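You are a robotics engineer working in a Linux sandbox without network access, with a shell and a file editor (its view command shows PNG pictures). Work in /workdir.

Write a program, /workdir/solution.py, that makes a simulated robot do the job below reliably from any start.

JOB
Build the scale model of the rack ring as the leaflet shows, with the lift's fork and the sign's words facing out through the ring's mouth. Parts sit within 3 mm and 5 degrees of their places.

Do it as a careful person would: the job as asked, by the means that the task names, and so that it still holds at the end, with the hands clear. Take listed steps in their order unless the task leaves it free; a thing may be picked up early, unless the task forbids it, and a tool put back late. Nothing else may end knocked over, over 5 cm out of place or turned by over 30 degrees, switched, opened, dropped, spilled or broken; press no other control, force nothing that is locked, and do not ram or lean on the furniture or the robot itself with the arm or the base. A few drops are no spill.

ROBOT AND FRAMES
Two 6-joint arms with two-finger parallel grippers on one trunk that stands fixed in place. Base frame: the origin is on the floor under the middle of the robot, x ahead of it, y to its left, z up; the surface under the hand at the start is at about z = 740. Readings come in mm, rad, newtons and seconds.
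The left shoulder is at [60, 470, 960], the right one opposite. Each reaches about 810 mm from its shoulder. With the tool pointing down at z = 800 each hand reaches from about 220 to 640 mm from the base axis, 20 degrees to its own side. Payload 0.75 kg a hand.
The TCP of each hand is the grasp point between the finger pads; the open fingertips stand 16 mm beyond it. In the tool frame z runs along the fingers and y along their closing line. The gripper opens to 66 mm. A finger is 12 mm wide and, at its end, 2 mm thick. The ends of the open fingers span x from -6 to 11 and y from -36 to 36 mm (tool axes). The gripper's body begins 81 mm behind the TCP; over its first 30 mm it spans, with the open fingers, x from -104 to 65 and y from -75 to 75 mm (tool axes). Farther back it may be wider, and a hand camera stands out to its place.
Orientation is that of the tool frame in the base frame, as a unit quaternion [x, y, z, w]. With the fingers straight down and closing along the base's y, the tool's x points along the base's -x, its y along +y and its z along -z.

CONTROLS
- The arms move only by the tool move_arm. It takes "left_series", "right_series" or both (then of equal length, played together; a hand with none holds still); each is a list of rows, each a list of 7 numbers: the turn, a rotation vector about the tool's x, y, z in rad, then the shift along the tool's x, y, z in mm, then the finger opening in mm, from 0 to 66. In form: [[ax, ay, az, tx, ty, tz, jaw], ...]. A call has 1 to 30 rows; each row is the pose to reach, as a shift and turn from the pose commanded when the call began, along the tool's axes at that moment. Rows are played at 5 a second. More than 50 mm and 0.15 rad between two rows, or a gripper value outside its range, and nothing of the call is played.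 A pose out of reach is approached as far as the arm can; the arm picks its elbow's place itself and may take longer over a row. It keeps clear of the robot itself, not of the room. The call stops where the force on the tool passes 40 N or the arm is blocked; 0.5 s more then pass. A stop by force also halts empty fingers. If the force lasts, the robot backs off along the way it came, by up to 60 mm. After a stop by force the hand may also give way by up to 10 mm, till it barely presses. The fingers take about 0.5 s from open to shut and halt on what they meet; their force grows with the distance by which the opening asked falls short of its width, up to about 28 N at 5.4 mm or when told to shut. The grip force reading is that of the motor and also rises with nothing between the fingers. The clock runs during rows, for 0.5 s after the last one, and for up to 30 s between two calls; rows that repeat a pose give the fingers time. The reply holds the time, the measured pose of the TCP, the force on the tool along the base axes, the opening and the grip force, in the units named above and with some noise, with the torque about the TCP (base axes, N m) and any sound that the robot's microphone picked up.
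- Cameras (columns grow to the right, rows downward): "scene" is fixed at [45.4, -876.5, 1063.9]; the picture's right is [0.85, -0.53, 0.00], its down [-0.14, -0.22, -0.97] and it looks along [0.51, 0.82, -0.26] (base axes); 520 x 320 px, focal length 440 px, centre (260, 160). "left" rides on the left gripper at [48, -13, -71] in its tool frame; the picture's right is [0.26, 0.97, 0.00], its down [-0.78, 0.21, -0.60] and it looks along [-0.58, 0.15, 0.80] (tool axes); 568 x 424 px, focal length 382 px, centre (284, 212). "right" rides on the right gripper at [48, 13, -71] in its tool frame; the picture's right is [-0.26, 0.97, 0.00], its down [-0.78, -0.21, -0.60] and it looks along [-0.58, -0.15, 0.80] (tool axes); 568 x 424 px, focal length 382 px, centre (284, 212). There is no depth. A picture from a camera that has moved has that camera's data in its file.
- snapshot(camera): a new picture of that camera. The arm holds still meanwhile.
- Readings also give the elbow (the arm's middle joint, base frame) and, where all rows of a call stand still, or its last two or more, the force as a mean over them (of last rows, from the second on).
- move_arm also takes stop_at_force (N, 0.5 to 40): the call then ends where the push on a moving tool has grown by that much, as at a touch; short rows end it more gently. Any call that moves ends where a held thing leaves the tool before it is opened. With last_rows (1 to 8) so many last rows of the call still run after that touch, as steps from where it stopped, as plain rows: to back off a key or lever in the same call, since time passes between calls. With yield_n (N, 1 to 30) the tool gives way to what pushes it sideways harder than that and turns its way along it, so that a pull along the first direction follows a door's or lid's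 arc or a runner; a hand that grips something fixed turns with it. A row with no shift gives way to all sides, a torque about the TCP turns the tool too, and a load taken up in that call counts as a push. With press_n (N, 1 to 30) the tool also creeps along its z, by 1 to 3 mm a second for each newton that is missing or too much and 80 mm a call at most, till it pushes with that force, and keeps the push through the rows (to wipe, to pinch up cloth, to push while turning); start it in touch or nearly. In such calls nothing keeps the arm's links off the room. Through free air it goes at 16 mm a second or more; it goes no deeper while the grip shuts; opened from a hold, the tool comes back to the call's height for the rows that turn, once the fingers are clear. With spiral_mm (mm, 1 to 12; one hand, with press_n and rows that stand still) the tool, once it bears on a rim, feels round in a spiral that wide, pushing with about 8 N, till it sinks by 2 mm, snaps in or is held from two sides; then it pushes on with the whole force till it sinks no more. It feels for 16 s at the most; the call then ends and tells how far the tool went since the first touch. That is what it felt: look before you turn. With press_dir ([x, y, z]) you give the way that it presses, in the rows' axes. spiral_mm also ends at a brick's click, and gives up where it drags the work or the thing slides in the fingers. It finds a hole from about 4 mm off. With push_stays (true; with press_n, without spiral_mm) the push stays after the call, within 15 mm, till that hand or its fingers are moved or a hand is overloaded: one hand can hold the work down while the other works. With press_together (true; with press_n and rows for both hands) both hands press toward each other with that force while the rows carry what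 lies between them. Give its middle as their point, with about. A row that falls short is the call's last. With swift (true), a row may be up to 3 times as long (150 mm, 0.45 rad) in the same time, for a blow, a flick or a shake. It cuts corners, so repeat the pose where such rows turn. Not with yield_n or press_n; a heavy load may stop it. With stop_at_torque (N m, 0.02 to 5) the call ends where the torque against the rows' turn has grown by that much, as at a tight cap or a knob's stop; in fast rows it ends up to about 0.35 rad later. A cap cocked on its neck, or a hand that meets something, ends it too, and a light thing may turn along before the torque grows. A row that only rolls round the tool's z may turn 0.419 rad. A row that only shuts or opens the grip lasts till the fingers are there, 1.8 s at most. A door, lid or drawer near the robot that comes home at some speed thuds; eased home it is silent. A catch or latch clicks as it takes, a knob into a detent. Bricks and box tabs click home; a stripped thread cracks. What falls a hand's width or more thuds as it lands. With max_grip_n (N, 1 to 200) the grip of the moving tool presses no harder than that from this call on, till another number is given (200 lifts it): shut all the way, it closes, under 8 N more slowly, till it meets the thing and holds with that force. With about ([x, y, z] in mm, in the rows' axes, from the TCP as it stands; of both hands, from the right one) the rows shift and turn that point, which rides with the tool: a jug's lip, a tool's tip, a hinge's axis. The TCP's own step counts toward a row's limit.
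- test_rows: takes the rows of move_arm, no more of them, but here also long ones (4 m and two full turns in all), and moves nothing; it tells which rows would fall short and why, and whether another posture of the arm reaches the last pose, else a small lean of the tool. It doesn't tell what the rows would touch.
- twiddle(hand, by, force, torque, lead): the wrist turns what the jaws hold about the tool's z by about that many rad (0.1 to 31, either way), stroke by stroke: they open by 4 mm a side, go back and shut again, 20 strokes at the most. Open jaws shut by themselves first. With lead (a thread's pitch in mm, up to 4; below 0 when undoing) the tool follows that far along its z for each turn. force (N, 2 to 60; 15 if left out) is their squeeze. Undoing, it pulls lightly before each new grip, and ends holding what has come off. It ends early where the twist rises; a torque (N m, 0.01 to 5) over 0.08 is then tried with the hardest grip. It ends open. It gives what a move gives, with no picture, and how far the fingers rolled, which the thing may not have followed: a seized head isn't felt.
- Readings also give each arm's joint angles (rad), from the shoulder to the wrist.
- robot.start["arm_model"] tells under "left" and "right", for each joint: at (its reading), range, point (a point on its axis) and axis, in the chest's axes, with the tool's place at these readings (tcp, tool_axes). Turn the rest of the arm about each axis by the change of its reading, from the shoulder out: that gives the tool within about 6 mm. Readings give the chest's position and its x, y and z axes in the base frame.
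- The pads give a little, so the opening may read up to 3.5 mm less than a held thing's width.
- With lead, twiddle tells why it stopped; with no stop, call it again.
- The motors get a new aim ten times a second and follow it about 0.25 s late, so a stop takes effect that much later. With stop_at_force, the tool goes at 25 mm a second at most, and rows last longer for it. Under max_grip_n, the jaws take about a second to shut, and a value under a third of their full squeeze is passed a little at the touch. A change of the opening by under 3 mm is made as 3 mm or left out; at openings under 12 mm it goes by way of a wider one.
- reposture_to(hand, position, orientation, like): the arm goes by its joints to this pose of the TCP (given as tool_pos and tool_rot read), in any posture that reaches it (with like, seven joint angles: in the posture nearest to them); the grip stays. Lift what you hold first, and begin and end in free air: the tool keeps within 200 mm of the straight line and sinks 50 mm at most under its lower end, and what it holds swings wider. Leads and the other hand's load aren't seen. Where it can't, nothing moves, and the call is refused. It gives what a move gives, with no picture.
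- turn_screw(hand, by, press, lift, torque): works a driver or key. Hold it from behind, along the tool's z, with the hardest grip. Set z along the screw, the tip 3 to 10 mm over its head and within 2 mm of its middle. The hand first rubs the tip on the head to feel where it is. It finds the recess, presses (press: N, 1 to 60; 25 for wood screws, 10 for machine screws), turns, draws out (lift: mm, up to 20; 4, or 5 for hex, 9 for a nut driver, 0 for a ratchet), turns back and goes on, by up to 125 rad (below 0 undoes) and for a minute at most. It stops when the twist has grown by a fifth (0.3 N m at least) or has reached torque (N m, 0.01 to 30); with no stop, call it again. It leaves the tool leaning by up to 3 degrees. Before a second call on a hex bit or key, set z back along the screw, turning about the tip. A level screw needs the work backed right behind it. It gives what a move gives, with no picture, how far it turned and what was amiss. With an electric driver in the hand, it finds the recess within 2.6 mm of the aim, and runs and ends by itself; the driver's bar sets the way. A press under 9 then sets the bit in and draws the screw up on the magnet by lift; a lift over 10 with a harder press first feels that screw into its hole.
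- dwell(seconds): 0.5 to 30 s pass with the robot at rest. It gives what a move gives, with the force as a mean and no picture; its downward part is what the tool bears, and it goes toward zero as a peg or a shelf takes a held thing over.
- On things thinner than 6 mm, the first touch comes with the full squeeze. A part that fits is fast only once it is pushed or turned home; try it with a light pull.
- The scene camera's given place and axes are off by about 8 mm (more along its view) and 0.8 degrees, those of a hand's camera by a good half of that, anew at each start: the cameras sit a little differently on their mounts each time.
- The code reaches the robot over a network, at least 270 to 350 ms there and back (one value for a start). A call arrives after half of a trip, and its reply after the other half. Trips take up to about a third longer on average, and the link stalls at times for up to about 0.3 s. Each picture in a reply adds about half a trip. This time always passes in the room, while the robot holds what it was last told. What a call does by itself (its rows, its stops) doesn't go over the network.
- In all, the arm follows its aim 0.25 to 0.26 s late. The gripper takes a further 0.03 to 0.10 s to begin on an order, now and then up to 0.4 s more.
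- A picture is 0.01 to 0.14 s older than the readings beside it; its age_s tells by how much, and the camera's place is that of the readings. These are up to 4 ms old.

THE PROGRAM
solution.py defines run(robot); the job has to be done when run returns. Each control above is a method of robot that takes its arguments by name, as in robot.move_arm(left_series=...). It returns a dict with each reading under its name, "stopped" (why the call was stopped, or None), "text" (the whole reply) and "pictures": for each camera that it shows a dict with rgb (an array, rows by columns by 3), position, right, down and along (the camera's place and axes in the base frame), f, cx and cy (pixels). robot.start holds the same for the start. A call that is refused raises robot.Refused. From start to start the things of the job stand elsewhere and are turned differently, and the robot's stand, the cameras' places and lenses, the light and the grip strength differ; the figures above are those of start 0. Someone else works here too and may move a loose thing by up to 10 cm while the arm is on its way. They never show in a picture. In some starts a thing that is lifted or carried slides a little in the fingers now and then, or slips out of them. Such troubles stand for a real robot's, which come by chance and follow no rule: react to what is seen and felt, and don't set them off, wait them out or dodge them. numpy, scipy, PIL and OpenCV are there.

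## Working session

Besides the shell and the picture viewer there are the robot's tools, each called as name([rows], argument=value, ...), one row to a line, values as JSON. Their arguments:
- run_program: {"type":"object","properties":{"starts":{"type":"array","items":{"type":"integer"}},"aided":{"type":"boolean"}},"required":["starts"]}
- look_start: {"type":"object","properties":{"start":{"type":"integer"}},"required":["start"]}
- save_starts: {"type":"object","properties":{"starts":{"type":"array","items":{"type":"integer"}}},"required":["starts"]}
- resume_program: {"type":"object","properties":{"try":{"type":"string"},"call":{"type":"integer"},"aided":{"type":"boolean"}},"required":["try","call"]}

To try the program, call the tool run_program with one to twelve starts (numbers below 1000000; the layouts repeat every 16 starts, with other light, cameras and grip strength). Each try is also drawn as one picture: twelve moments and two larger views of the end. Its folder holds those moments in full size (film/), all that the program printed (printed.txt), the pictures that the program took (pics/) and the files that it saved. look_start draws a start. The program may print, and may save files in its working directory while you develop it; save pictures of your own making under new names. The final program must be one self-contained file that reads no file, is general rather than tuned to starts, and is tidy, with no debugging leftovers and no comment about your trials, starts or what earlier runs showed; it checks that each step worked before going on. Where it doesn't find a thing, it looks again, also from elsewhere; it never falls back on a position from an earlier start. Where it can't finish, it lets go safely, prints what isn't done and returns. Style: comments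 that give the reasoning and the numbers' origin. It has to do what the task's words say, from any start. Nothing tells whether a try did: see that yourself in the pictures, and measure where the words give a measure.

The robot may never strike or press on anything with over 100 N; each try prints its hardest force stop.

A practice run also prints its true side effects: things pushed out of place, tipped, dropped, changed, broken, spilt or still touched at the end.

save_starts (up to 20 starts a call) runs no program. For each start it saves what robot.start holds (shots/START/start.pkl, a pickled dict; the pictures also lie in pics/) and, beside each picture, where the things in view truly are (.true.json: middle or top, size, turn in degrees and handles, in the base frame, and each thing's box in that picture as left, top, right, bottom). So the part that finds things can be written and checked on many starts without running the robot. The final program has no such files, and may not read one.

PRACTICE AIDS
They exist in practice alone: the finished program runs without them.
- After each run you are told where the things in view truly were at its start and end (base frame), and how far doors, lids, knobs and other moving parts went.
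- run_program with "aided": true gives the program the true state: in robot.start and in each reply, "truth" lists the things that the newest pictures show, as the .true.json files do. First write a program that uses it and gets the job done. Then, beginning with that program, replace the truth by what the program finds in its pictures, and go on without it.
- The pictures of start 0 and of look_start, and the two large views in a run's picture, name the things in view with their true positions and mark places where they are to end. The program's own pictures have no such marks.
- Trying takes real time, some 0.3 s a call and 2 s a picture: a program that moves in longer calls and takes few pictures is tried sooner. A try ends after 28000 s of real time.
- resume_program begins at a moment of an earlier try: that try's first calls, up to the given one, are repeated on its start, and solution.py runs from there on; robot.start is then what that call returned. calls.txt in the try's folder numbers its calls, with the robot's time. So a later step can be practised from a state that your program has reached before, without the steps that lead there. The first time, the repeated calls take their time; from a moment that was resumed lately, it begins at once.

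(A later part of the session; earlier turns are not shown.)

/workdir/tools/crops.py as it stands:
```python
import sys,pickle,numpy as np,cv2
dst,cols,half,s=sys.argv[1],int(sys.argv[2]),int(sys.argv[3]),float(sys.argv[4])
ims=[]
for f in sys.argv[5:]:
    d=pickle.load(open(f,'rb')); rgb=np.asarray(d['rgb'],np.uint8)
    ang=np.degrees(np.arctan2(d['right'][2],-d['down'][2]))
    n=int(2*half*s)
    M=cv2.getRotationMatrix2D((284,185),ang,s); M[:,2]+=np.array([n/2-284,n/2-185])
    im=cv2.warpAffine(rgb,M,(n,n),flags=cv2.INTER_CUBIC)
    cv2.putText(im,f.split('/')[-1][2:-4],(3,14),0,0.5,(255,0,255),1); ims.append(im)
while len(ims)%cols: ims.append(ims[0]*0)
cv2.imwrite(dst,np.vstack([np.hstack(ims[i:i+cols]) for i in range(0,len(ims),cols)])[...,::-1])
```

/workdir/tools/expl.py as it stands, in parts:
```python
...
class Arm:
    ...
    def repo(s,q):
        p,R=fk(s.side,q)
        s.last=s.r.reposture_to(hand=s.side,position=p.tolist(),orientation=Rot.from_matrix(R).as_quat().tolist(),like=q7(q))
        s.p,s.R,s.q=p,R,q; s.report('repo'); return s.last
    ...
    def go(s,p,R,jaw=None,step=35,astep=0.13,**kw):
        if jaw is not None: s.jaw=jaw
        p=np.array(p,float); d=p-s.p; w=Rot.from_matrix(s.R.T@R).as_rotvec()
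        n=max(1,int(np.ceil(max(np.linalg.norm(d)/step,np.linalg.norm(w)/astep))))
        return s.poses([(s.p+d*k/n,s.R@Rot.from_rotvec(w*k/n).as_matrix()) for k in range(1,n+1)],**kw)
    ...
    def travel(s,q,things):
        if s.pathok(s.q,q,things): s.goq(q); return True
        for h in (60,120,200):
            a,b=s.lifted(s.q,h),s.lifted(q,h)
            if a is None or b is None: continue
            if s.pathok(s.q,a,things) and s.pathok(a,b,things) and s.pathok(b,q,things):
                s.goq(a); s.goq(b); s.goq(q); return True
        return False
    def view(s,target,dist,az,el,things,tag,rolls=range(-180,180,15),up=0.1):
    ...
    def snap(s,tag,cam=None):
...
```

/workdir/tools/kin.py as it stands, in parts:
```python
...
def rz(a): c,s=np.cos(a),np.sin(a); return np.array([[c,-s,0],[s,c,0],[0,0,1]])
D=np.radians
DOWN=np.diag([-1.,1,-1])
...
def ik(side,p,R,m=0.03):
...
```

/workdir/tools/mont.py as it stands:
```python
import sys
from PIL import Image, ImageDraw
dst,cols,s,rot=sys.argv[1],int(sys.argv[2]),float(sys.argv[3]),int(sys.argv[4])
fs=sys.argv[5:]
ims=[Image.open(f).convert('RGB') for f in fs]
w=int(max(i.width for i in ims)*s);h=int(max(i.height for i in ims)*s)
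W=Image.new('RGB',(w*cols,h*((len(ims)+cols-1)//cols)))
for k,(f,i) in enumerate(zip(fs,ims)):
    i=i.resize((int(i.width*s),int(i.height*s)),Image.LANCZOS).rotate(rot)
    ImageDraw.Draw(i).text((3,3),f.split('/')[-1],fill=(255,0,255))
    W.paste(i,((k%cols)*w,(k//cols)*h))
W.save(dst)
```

View /workdir/view/a.png

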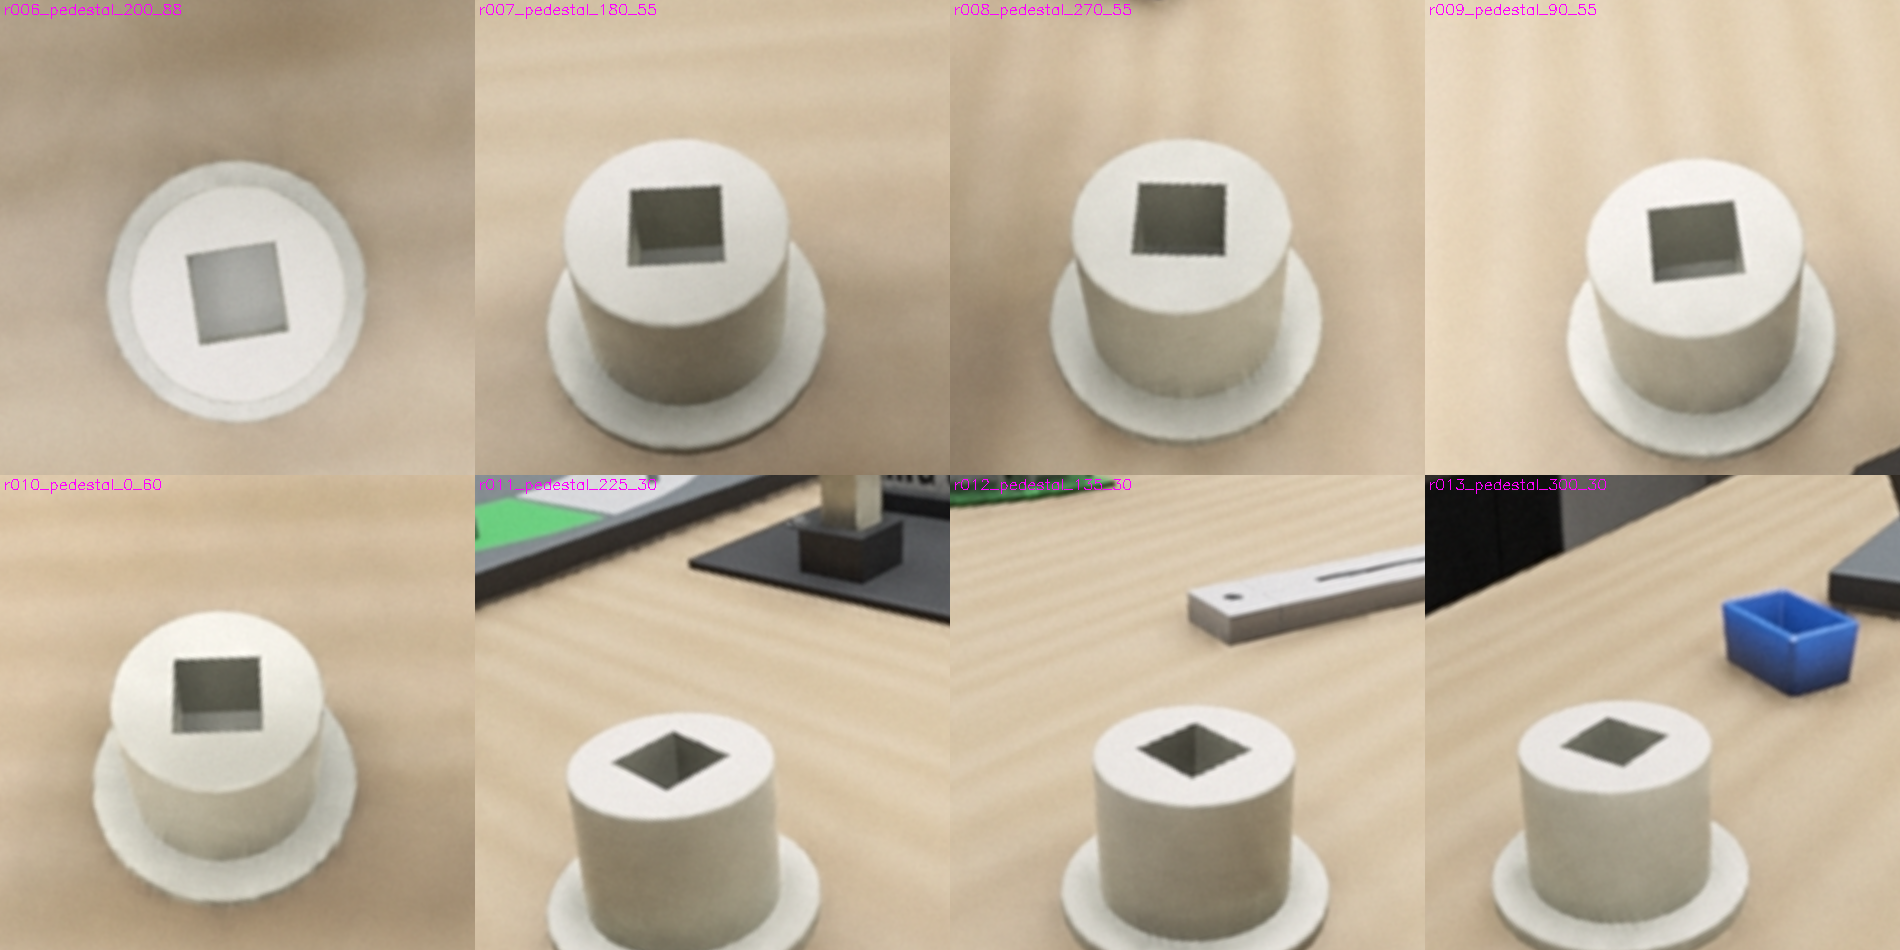

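View /workdir/view/b.png

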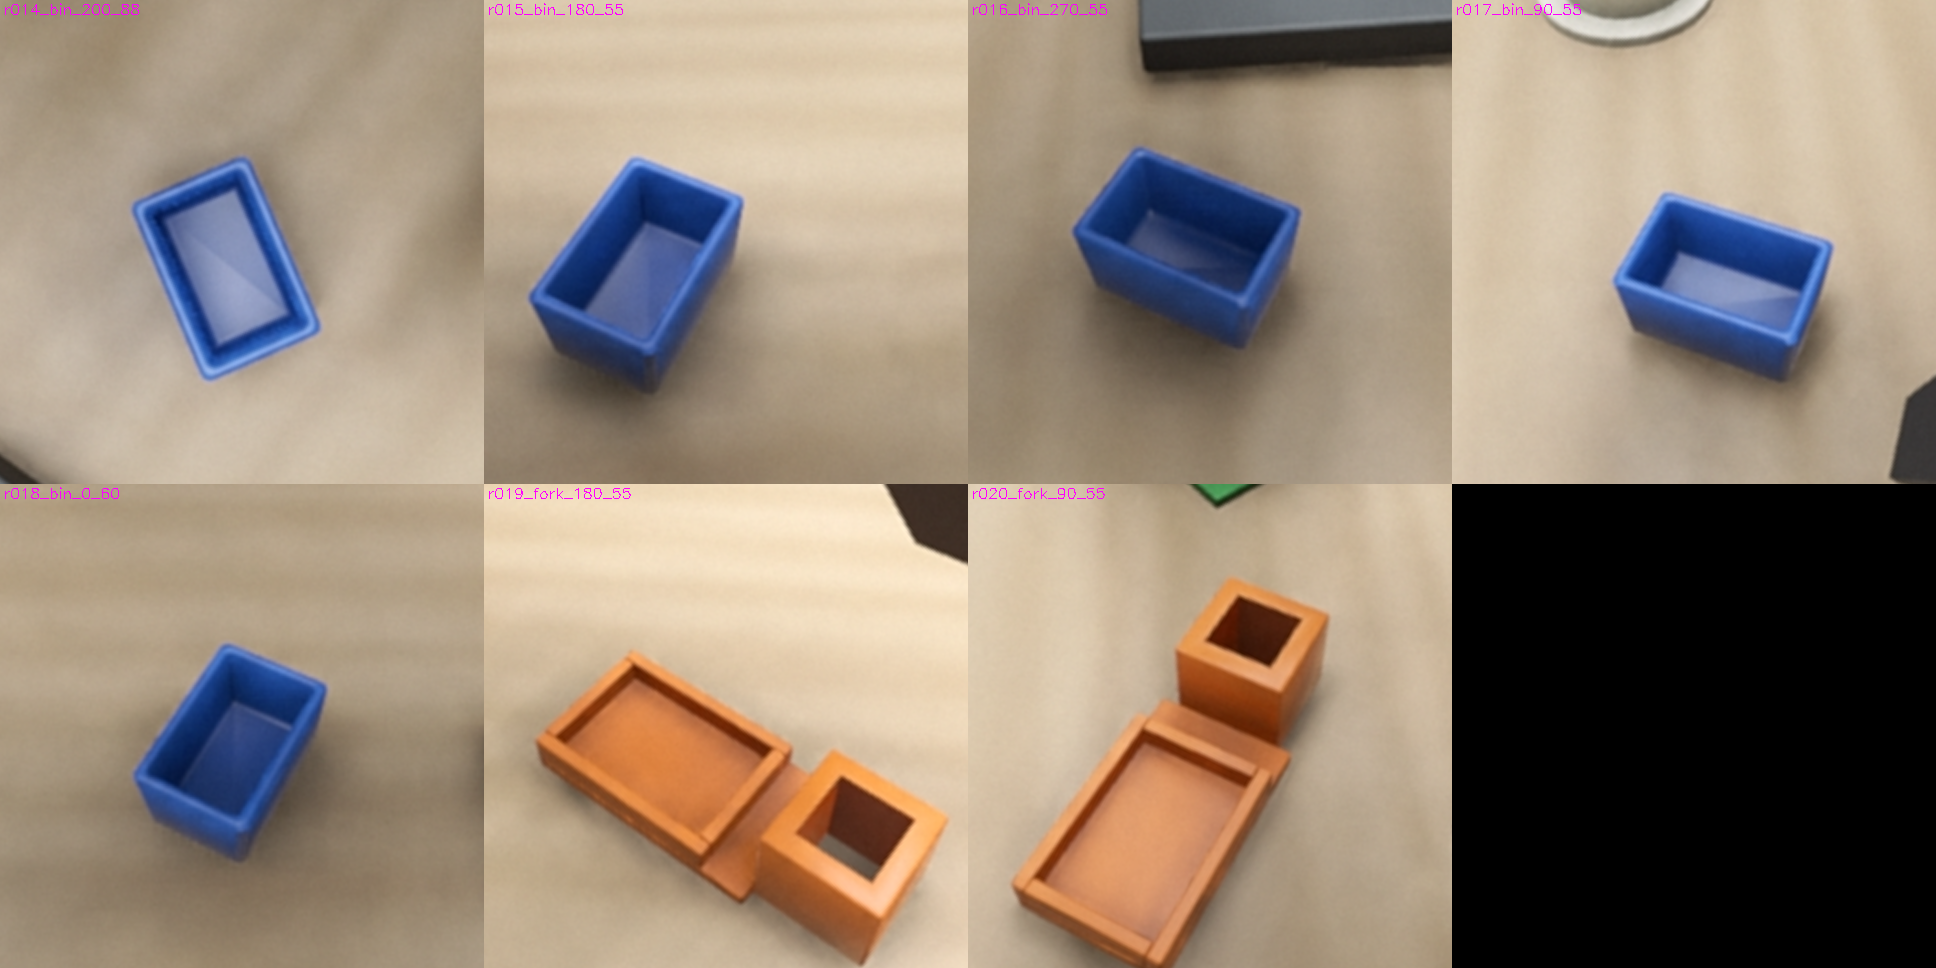

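View /workdir/view/c.png

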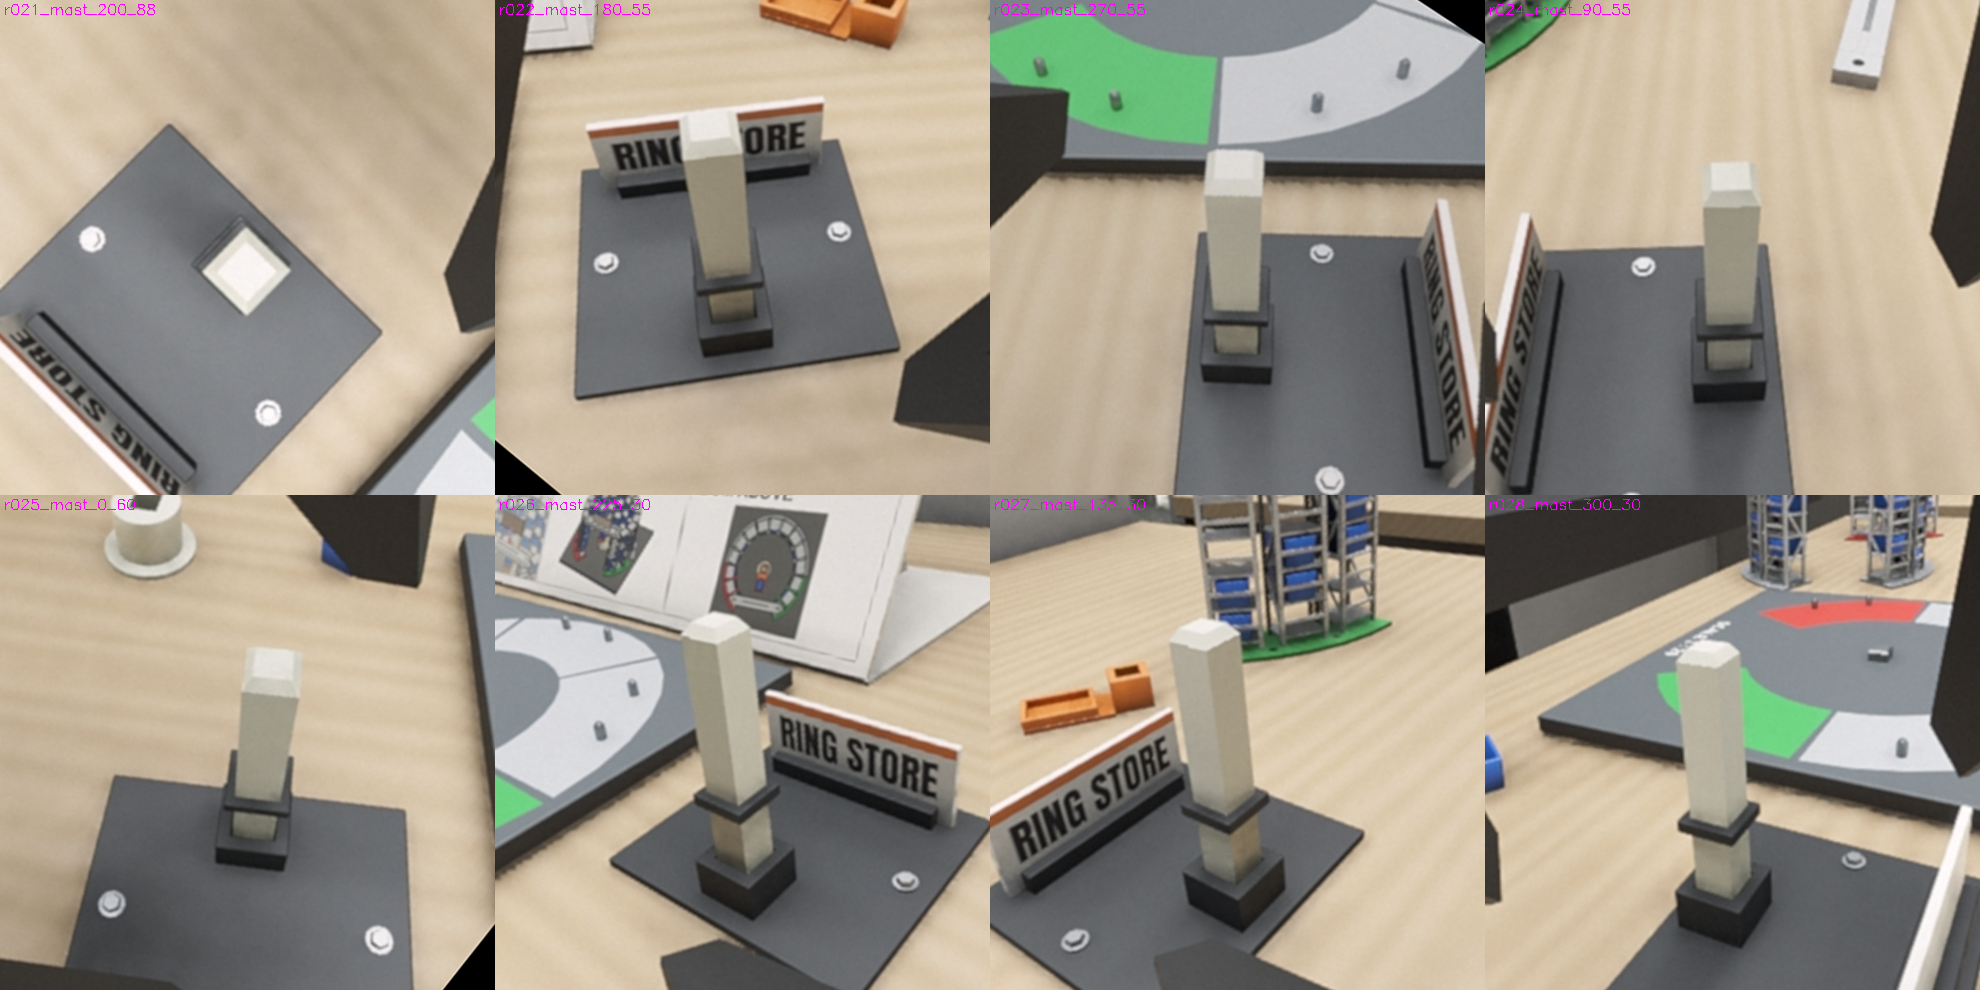

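View /workdir/view/d.png

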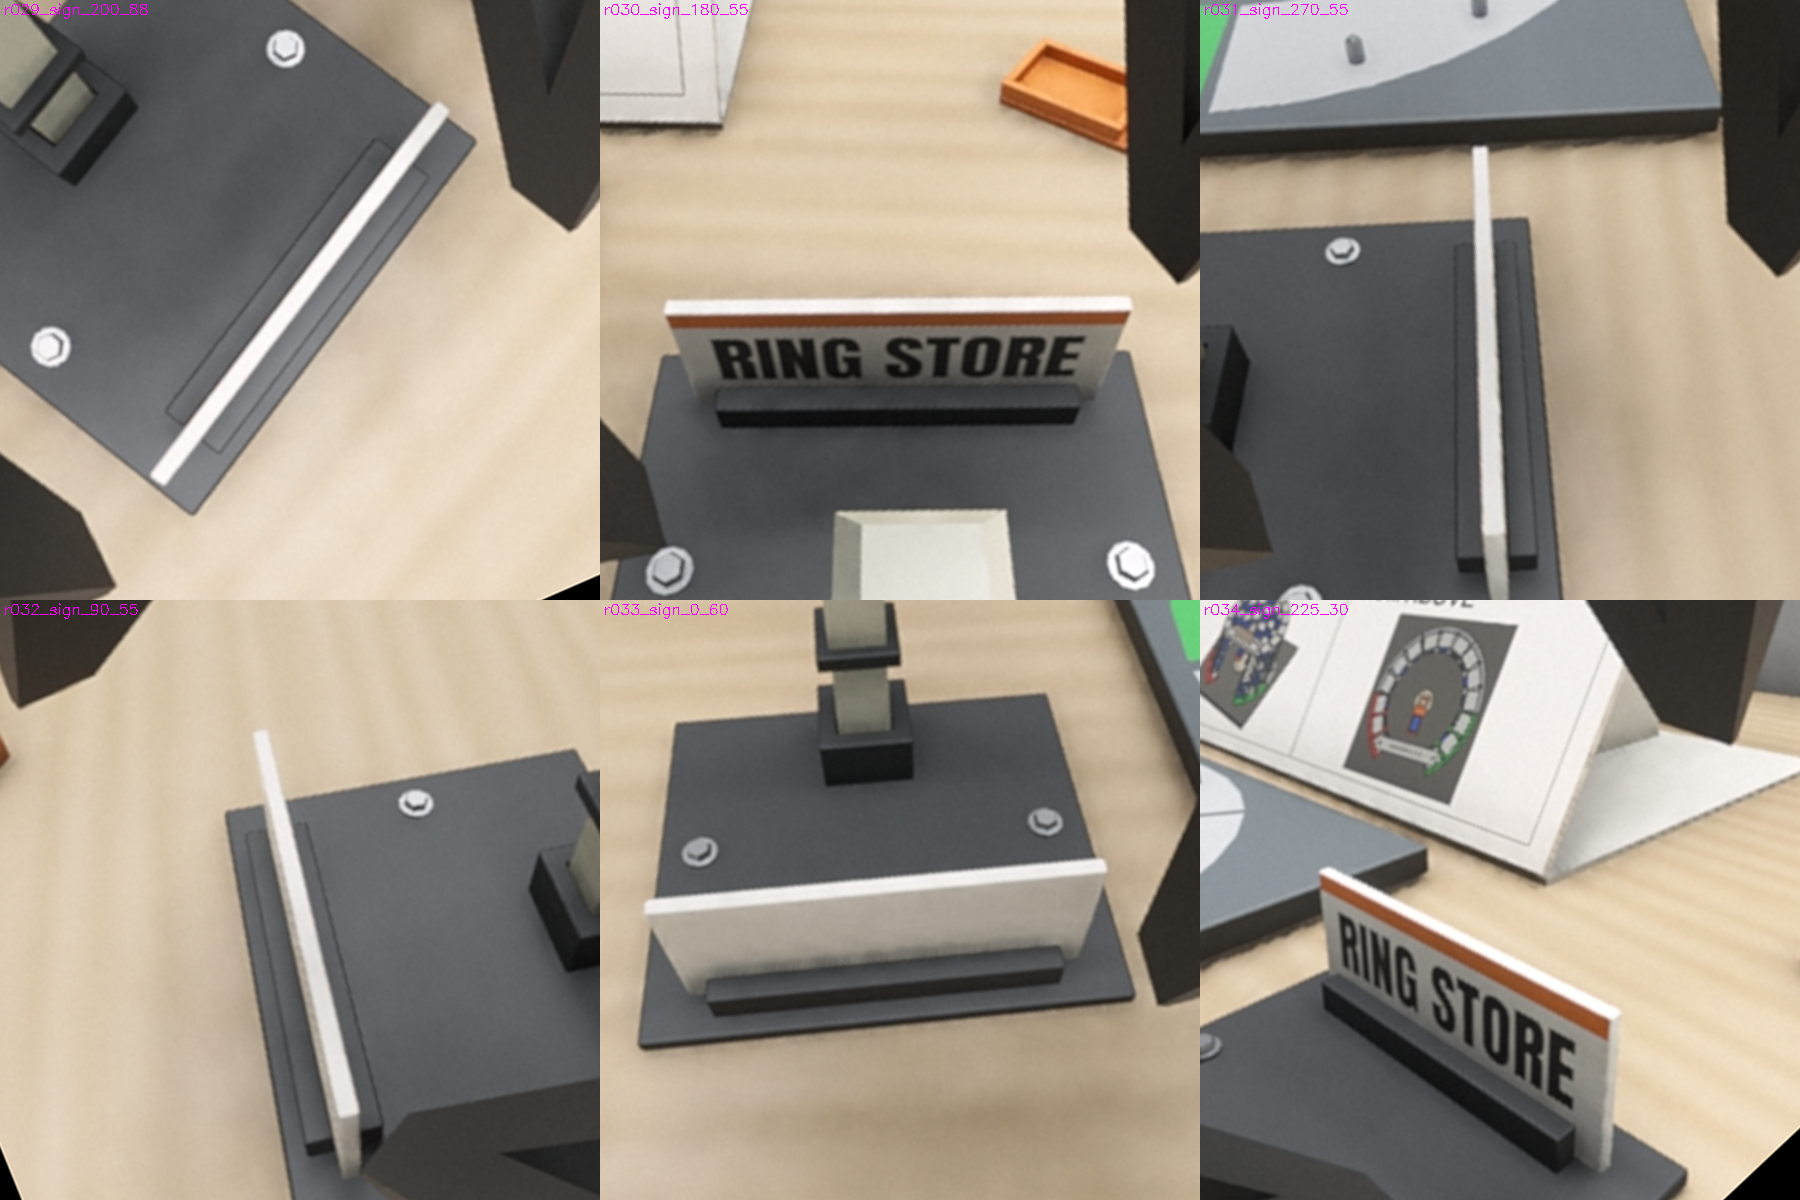

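View /workdir/view/e.png

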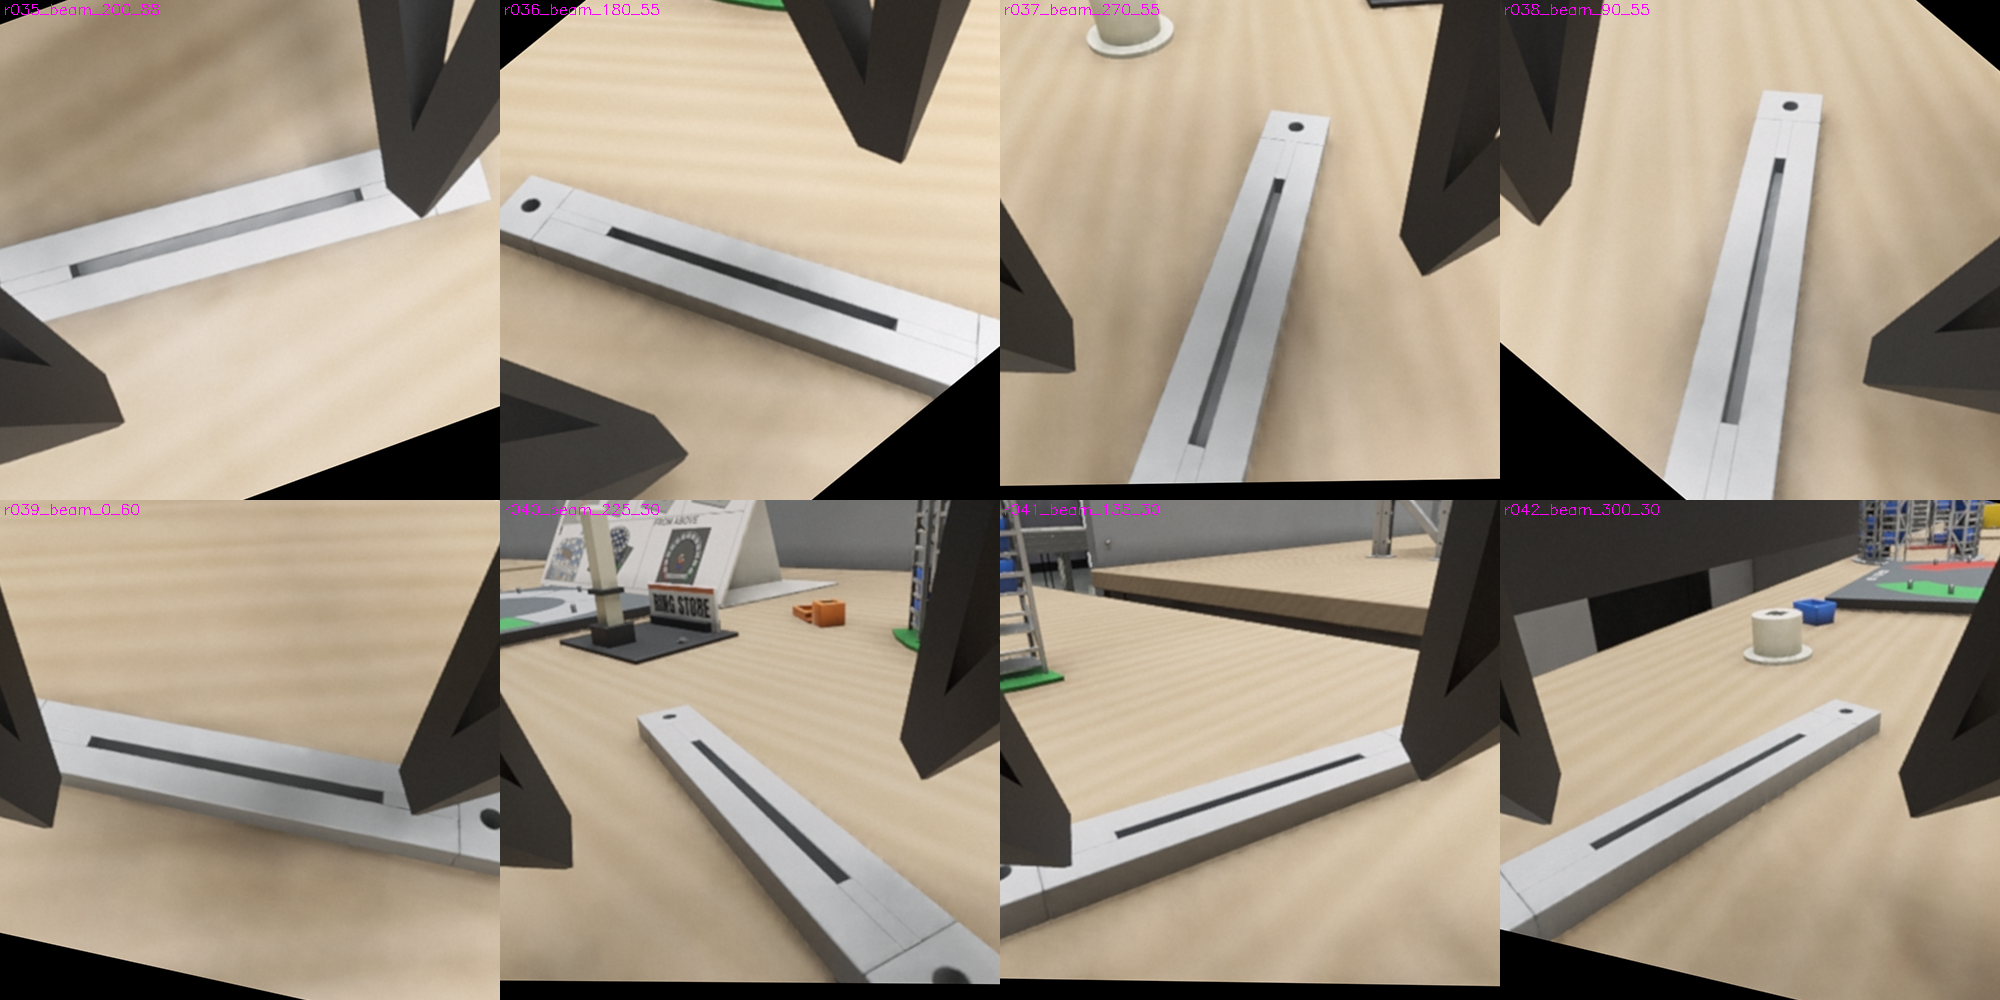

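```bash
cd /workdir; cat tools/kin.py tools/expl.py > solution.py; cat >> solution.py <<'E'
def run(robot):
    L=Arm(robot,'left'); A=Arm(robot,'right')
    th=robot.start['truth']; T={t['name']:t for t in th}
    th=th+[dict(name='leaflet',centre=[760,0,873],size=[700,193,265],yaw=-90)]
    A.repo(ik('right',np.array([300,-450,1080.]),DOWN)[0])
    racks=[t for t in th if t['name']=='rack section']
    for t,nm in ((racks[0],'rackA'),(racks[1],'rackB'),(T['red footed rack section'],'red')):
        for az,el,d in ((0,88,210),(90,20,200),(90,50,200),(270,20,200),(270,50,200),(0,40,200),(180,40,200),(45,35,200),(135,35,200),(225,35,200),(315,35,200),(270,70,200)):
            L.view(t['centre'],d,az+t['yaw'],el,th,nm)
    b=np.array(T['model board']['centre'])
    for off,az,el,d in (((0,0),120,75,380),((0,0),120,60,300),((0,0),90,50,130),((0,0),180,35,130),((0,0),130,70,130),((0,100),130,45,130),((-50,100),180,25,130),((-50,100),130,85,130),((0,0),180,60,330)):
        L.view(b+[off[0],off[1],0],d,az,el,th,'board')
    L.repo(ik('left',np.array([300,450,1080.]),DOWN)[0])
    for off,az,el,d in (((0,0),240,75,380),((0,0),240,60,300),((0,0),270,50,130),((0,-100),230,45,130)):
        A.view(b+[off[0],off[1],0],d,az,el,th,'board')
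    # gripper seen by the other hand
    A.travel(ik('right',np.array([330,-330,1000.]),DOWN)[0],th)
    L.travel(ik('left',np.array([380,130,960.]),DOWN)[0],th)
    A.view([380,130,1030],330,270,0,th,'grip')
    for yaw in (0,90,-90):
      for jaw in (66,20):
        L.go([380,130,960.],rz(D(yaw))@DOWN,jaw); L.go([380,130,960.],rz(D(yaw))@DOWN,jaw); A.snap(f'grip{yaw}_{jaw}'); L.snap(f'own{jaw}')
    L.go([380,130,960.],DOWN,0);L.go([380,130,960.],DOWN,0);L.snap('own0')
E
```

```text
(no output)
```

run_program(starts=[6], aided=true)

```text
start 6: the program ran to its end; ended at 257 s after 137 calls; force stops 0; side effects: none; picture: runs/005_start6/film.png
truly, at the start (base frame, mm): model board middle [416.0, 24.0, 750.0], turned -94.0 degrees; red footed rack section middle [365.0, 425.0, 800.0], turned -22.0 degrees; rack section middle [275.0, 298.0, 794.0], turned 146.0 degrees; rack section middle [412.0, 287.0, 794.0], turned 90.0 degrees; rack section middle [559.0, 307.0, 794.0], turned 8.0 degrees; green footed rack section middle [600.0, -355.0, 800.0], turned 149.0 degrees; model pedestal middle [354.0, -180.0, 753.0], turned -91.0 degrees; model lift mast middle [457.0, -230.0, 788.0], turned -90.0 degrees; model lift fork middle [328.0, -447.0, 749.0], turned 146.0 degrees; model bin middle [580.0, -157.0, 748.0], turned 84.0 degrees; model tie beam middle [430.0, -383.0, 744.0], turned 116.0 degrees; model sign middle [519.0, -230.0, 760.0], turned -90.0 degrees
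truly, at the end (base frame, mm): model board middle [416.0, 24.0, 750.0], turned -94.0 degrees; red footed rack section middle [365.0, 425.0, 800.0], turned -22.0 degrees; rack section middle [275.0, 298.0, 794.0], turned 146.0 degrees; rack section middle [412.0, 287.0, 794.0], turned 90.0 degrees; rack section middle [559.0, 307.0, 794.0], turned 8.0 degrees; green footed rack section middle [600.0, -355.0, 800.0], turned 149.0 degrees; model pedestal middle [354.0, -180.0, 753.0], turned -91.0 degrees; model lift mast middle [457.0, -230.0, 788.0], turned -90.0 degrees; model lift fork middle [328.0, -447.0, 749.0], turned 146.0 degrees; model bin middle [580.0, -157.0, 748.0], turned 84.0 degrees; model tie beam middle [430.0, -383.0, 744.0], turned 116.0 degrees; model sign middle [519.0, -230.0, 760.0], turned -90.0 degrees; leaflet middle [744.0, -16.0, 873.0], turned -91.0 degrees
0.487, -0.134, 0.0, 1.95, 0.002, 1.346, 0.473] w 66.0 210.9
left go [380. 130. 960.] err [-3.   4.5 -7.4] [ 1.15  0.92 -0.34] None F [-5.1, 4.3, -1.3] q [0.813, 0.405, 0.0, 1.368, -0.002, 1.395, 0.808] w 66.0 214.0
right go [ 378.1 -113.5 1024. ] err [ 2.4  0.6 -6.1] [-0.64  0.26 -0.04] None F [2.0, 0.2, 0.2] q [0.562, 0.543, 0.0, 2.11, 2.412, 1.731, 0.41] w 66.0 219.2
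left go [380. 130. 960.] err [-2.   3.5 -7.4] [ 1.03  0.8  -0.34] None F [-3.1, 3.3, 0.2] q [0.815, 0.407, 0.0, 1.365, -0.002, 1.393, 0.81] w 66.0 221.2
left go [380. 130. 960.] err [-1.9  3.4 -7.4] [ 1.03  0.8  -0.34] None F [-2.7, 3.0, 0.0] q [0.815, 0.407, 0.0, 1.365, -0.002, 1.393, 0.81] w 66.0 222.4
left go [380. 130. 960.] err [-1.7  3.  -8.3] [ 1.03  0.8  -0.11] None F [-0.8, 1.9, 0.4] q [0.815, 0.41, 0.0, 1.361, -0.002, 1.395, 0.813] w 19.8 225.4
left go [380. 130. 960.] err [-1.7  3.  -8.3] [ 1.03  0.8  -0.11] None F [-2.0, 0.9, 0.2] q [0.815, 0.41, 0.0, 1.361, -0.002, 1.395, 0.813] w 19.8 226.7
left go [380. 130. 960.] err [-1.4  1.9 -8.5] [ 0.81  0.81 -0.16] None F [-2.3, 2.0, -0.5] q [0.815, 0.41, 0.0, 1.361, 0.0, 1.389, 2.382] w 65.8 231.7
left go [380. 130. 960.] err [-1.4  1.9 -8.6] [ 0.81  0.81 -0.16] None F [-1.0, 0.7, -0.2] q [0.815, 0.412, 0.0, 1.361, 0.0, 1.389, 2.382] w 65.8 232.9
left go [380. 130. 960.] err [-1.9  2.2 -8.6] [ 0.89  0.89 -0.16] None F [-1.8, 1.6, -0.4] q [0.815, 0.412, 0.0, 1.36, 0.002, 1.393, 2.382] w 19.8 235.8
left go [380. 130. 960.] err [-1.9  2.1 -8.6] [ 0.89  0.89 -0.16] None F [-1.6, 0.9, -0.8] q [0.815, 0.412, 0.0, 1.36, 0.002, 1.393, 2.382] w 19.8 237.0
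left go [380. 130. 960.] err [-1.1  2.2 -8.6] [1.05 0.73 0.32] None F [0.0, -0.7, 1.0] q [0.815, 0.412, 0.0, 1.36, -0.003, 1.393, -0.75] w 66.0 244.5
left go [380. 130. 960.] err [-1.2  2.2 -8.7] [1.05 0.73 0.32] None F [0.2, 0.2, 0.6] q [0.815, 0.412, 0.0, 1.36, -0.003, 1.393, -0.75] w 66.0 245.8
left go [380. 130. 960.] err [-1.6  3.  -8.6] [1.22 0.89 0.16] None F [-2.7, 3.1, 0.1] q [0.815, 0.412, 0.0, 1.36, -0.003, 1.396, -0.752] w 20.0 248.7
left go [380. 130. 960.] err [-1.6  2.9 -8.6] [1.05 0.89 0.16] None F [-2.4, 2.1, 0.9] q [0.815, 0.412, 0.0, 1.358, -0.003, 1.396, -0.752] w 20.0 249.9
left go [380. 130. 960.] err [-1.7  1.4 -8.2] [ 0.8   0.92 -0.46] None F [0.6, -0.5, 0.1] q [0.815, 0.414, 0.0, 1.358, 0.002, 1.393, 0.806] w 0.0 255.0
left go [380. 130. 960.] err [-1.6  1.4 -8.3] [ 0.8   0.92 -0.46] None F [0.4, -0.2, -0.2] q [0.815, 0.414, 0.0, 1.358, 0.002, 1.393, 0.806] w 0.0 256.3
```

```bash
cd /workdir; ls runs/005_start6/*.pkl | xargs -n1 basename | tr '\n' ' '; python3 tools/crops.py view/a.png 3 165 2 runs/005_start6/v_*rackB*.pkl; python3 tools/crops.py view/b.png 3 165 2 runs/005_start6/v_*red*.pkl; python3 tools/mont.py view/c.png 3 1.15 0 runs/005_start6/v_*board*.png; python3 tools/mont.py view/d.png 3 1.15 0 runs/005_start6/v_*grip*_*.png runs/005_start6/v_*own0.png
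```

```text
v_l000_rackA_146_88.pkl v_l001_rackA_236_20.pkl v_l002_rackA_236_50.pkl v_l003_rackA_416_50.pkl v_l004_rackA_146_40.pkl v_l005_rackA_326_40.pkl v_l006_rackA_191_35.pkl v_l007_rackA_281_35.pkl v_l008_rackA_461_35.pkl v_l009_rackA_416_70.pkl v_l010_rackB_90_88.pkl v_l011_rackB_180_50.pkl v_l012_rackB_360_50.pkl v_l013_rackB_90_40.pkl v_l014_rackB_270_40.pkl v_l015_rackB_225_35.pkl v_l016_rackB_315_35.pkl v_l017_rackB_405_35.pkl v_l018_rackB_360_70.pkl v_l019_red_-22_88.pkl v_l020_red_68_20.pkl v_l021_red_68_50.pkl v_l022_red_248_50.pkl v_l023_red_-22_40.pkl v_l024_red_158_40.pkl v_l025_red_23_35.pkl v_l026_red_113_35.pkl v_l027_red_203_35.pkl v_l028_red_248_70.pkl v_l029_board_120_75.pkl v_l030_board_120_60.pkl v_l031_board_180_60.pkl v_l032_own66.pkl v_l033_own20.pkl v_l034_own66.pkl v_l035_own20.pkl v_l036_own66.pkl v_l037_own20.pkl v_l038_own0.pkl v_r000_board_240_75.pkl v_r001_board_240_60.pkl v_r002_grip_270_0.pkl v_r003_grip0_66.pkl v_r004_grip0_20.pkl v_r005_grip90_66.pkl v_r006_grip90_20.pkl v_r007_grip-90_66.pkl v_r008_grip-90_20.pkl 
```

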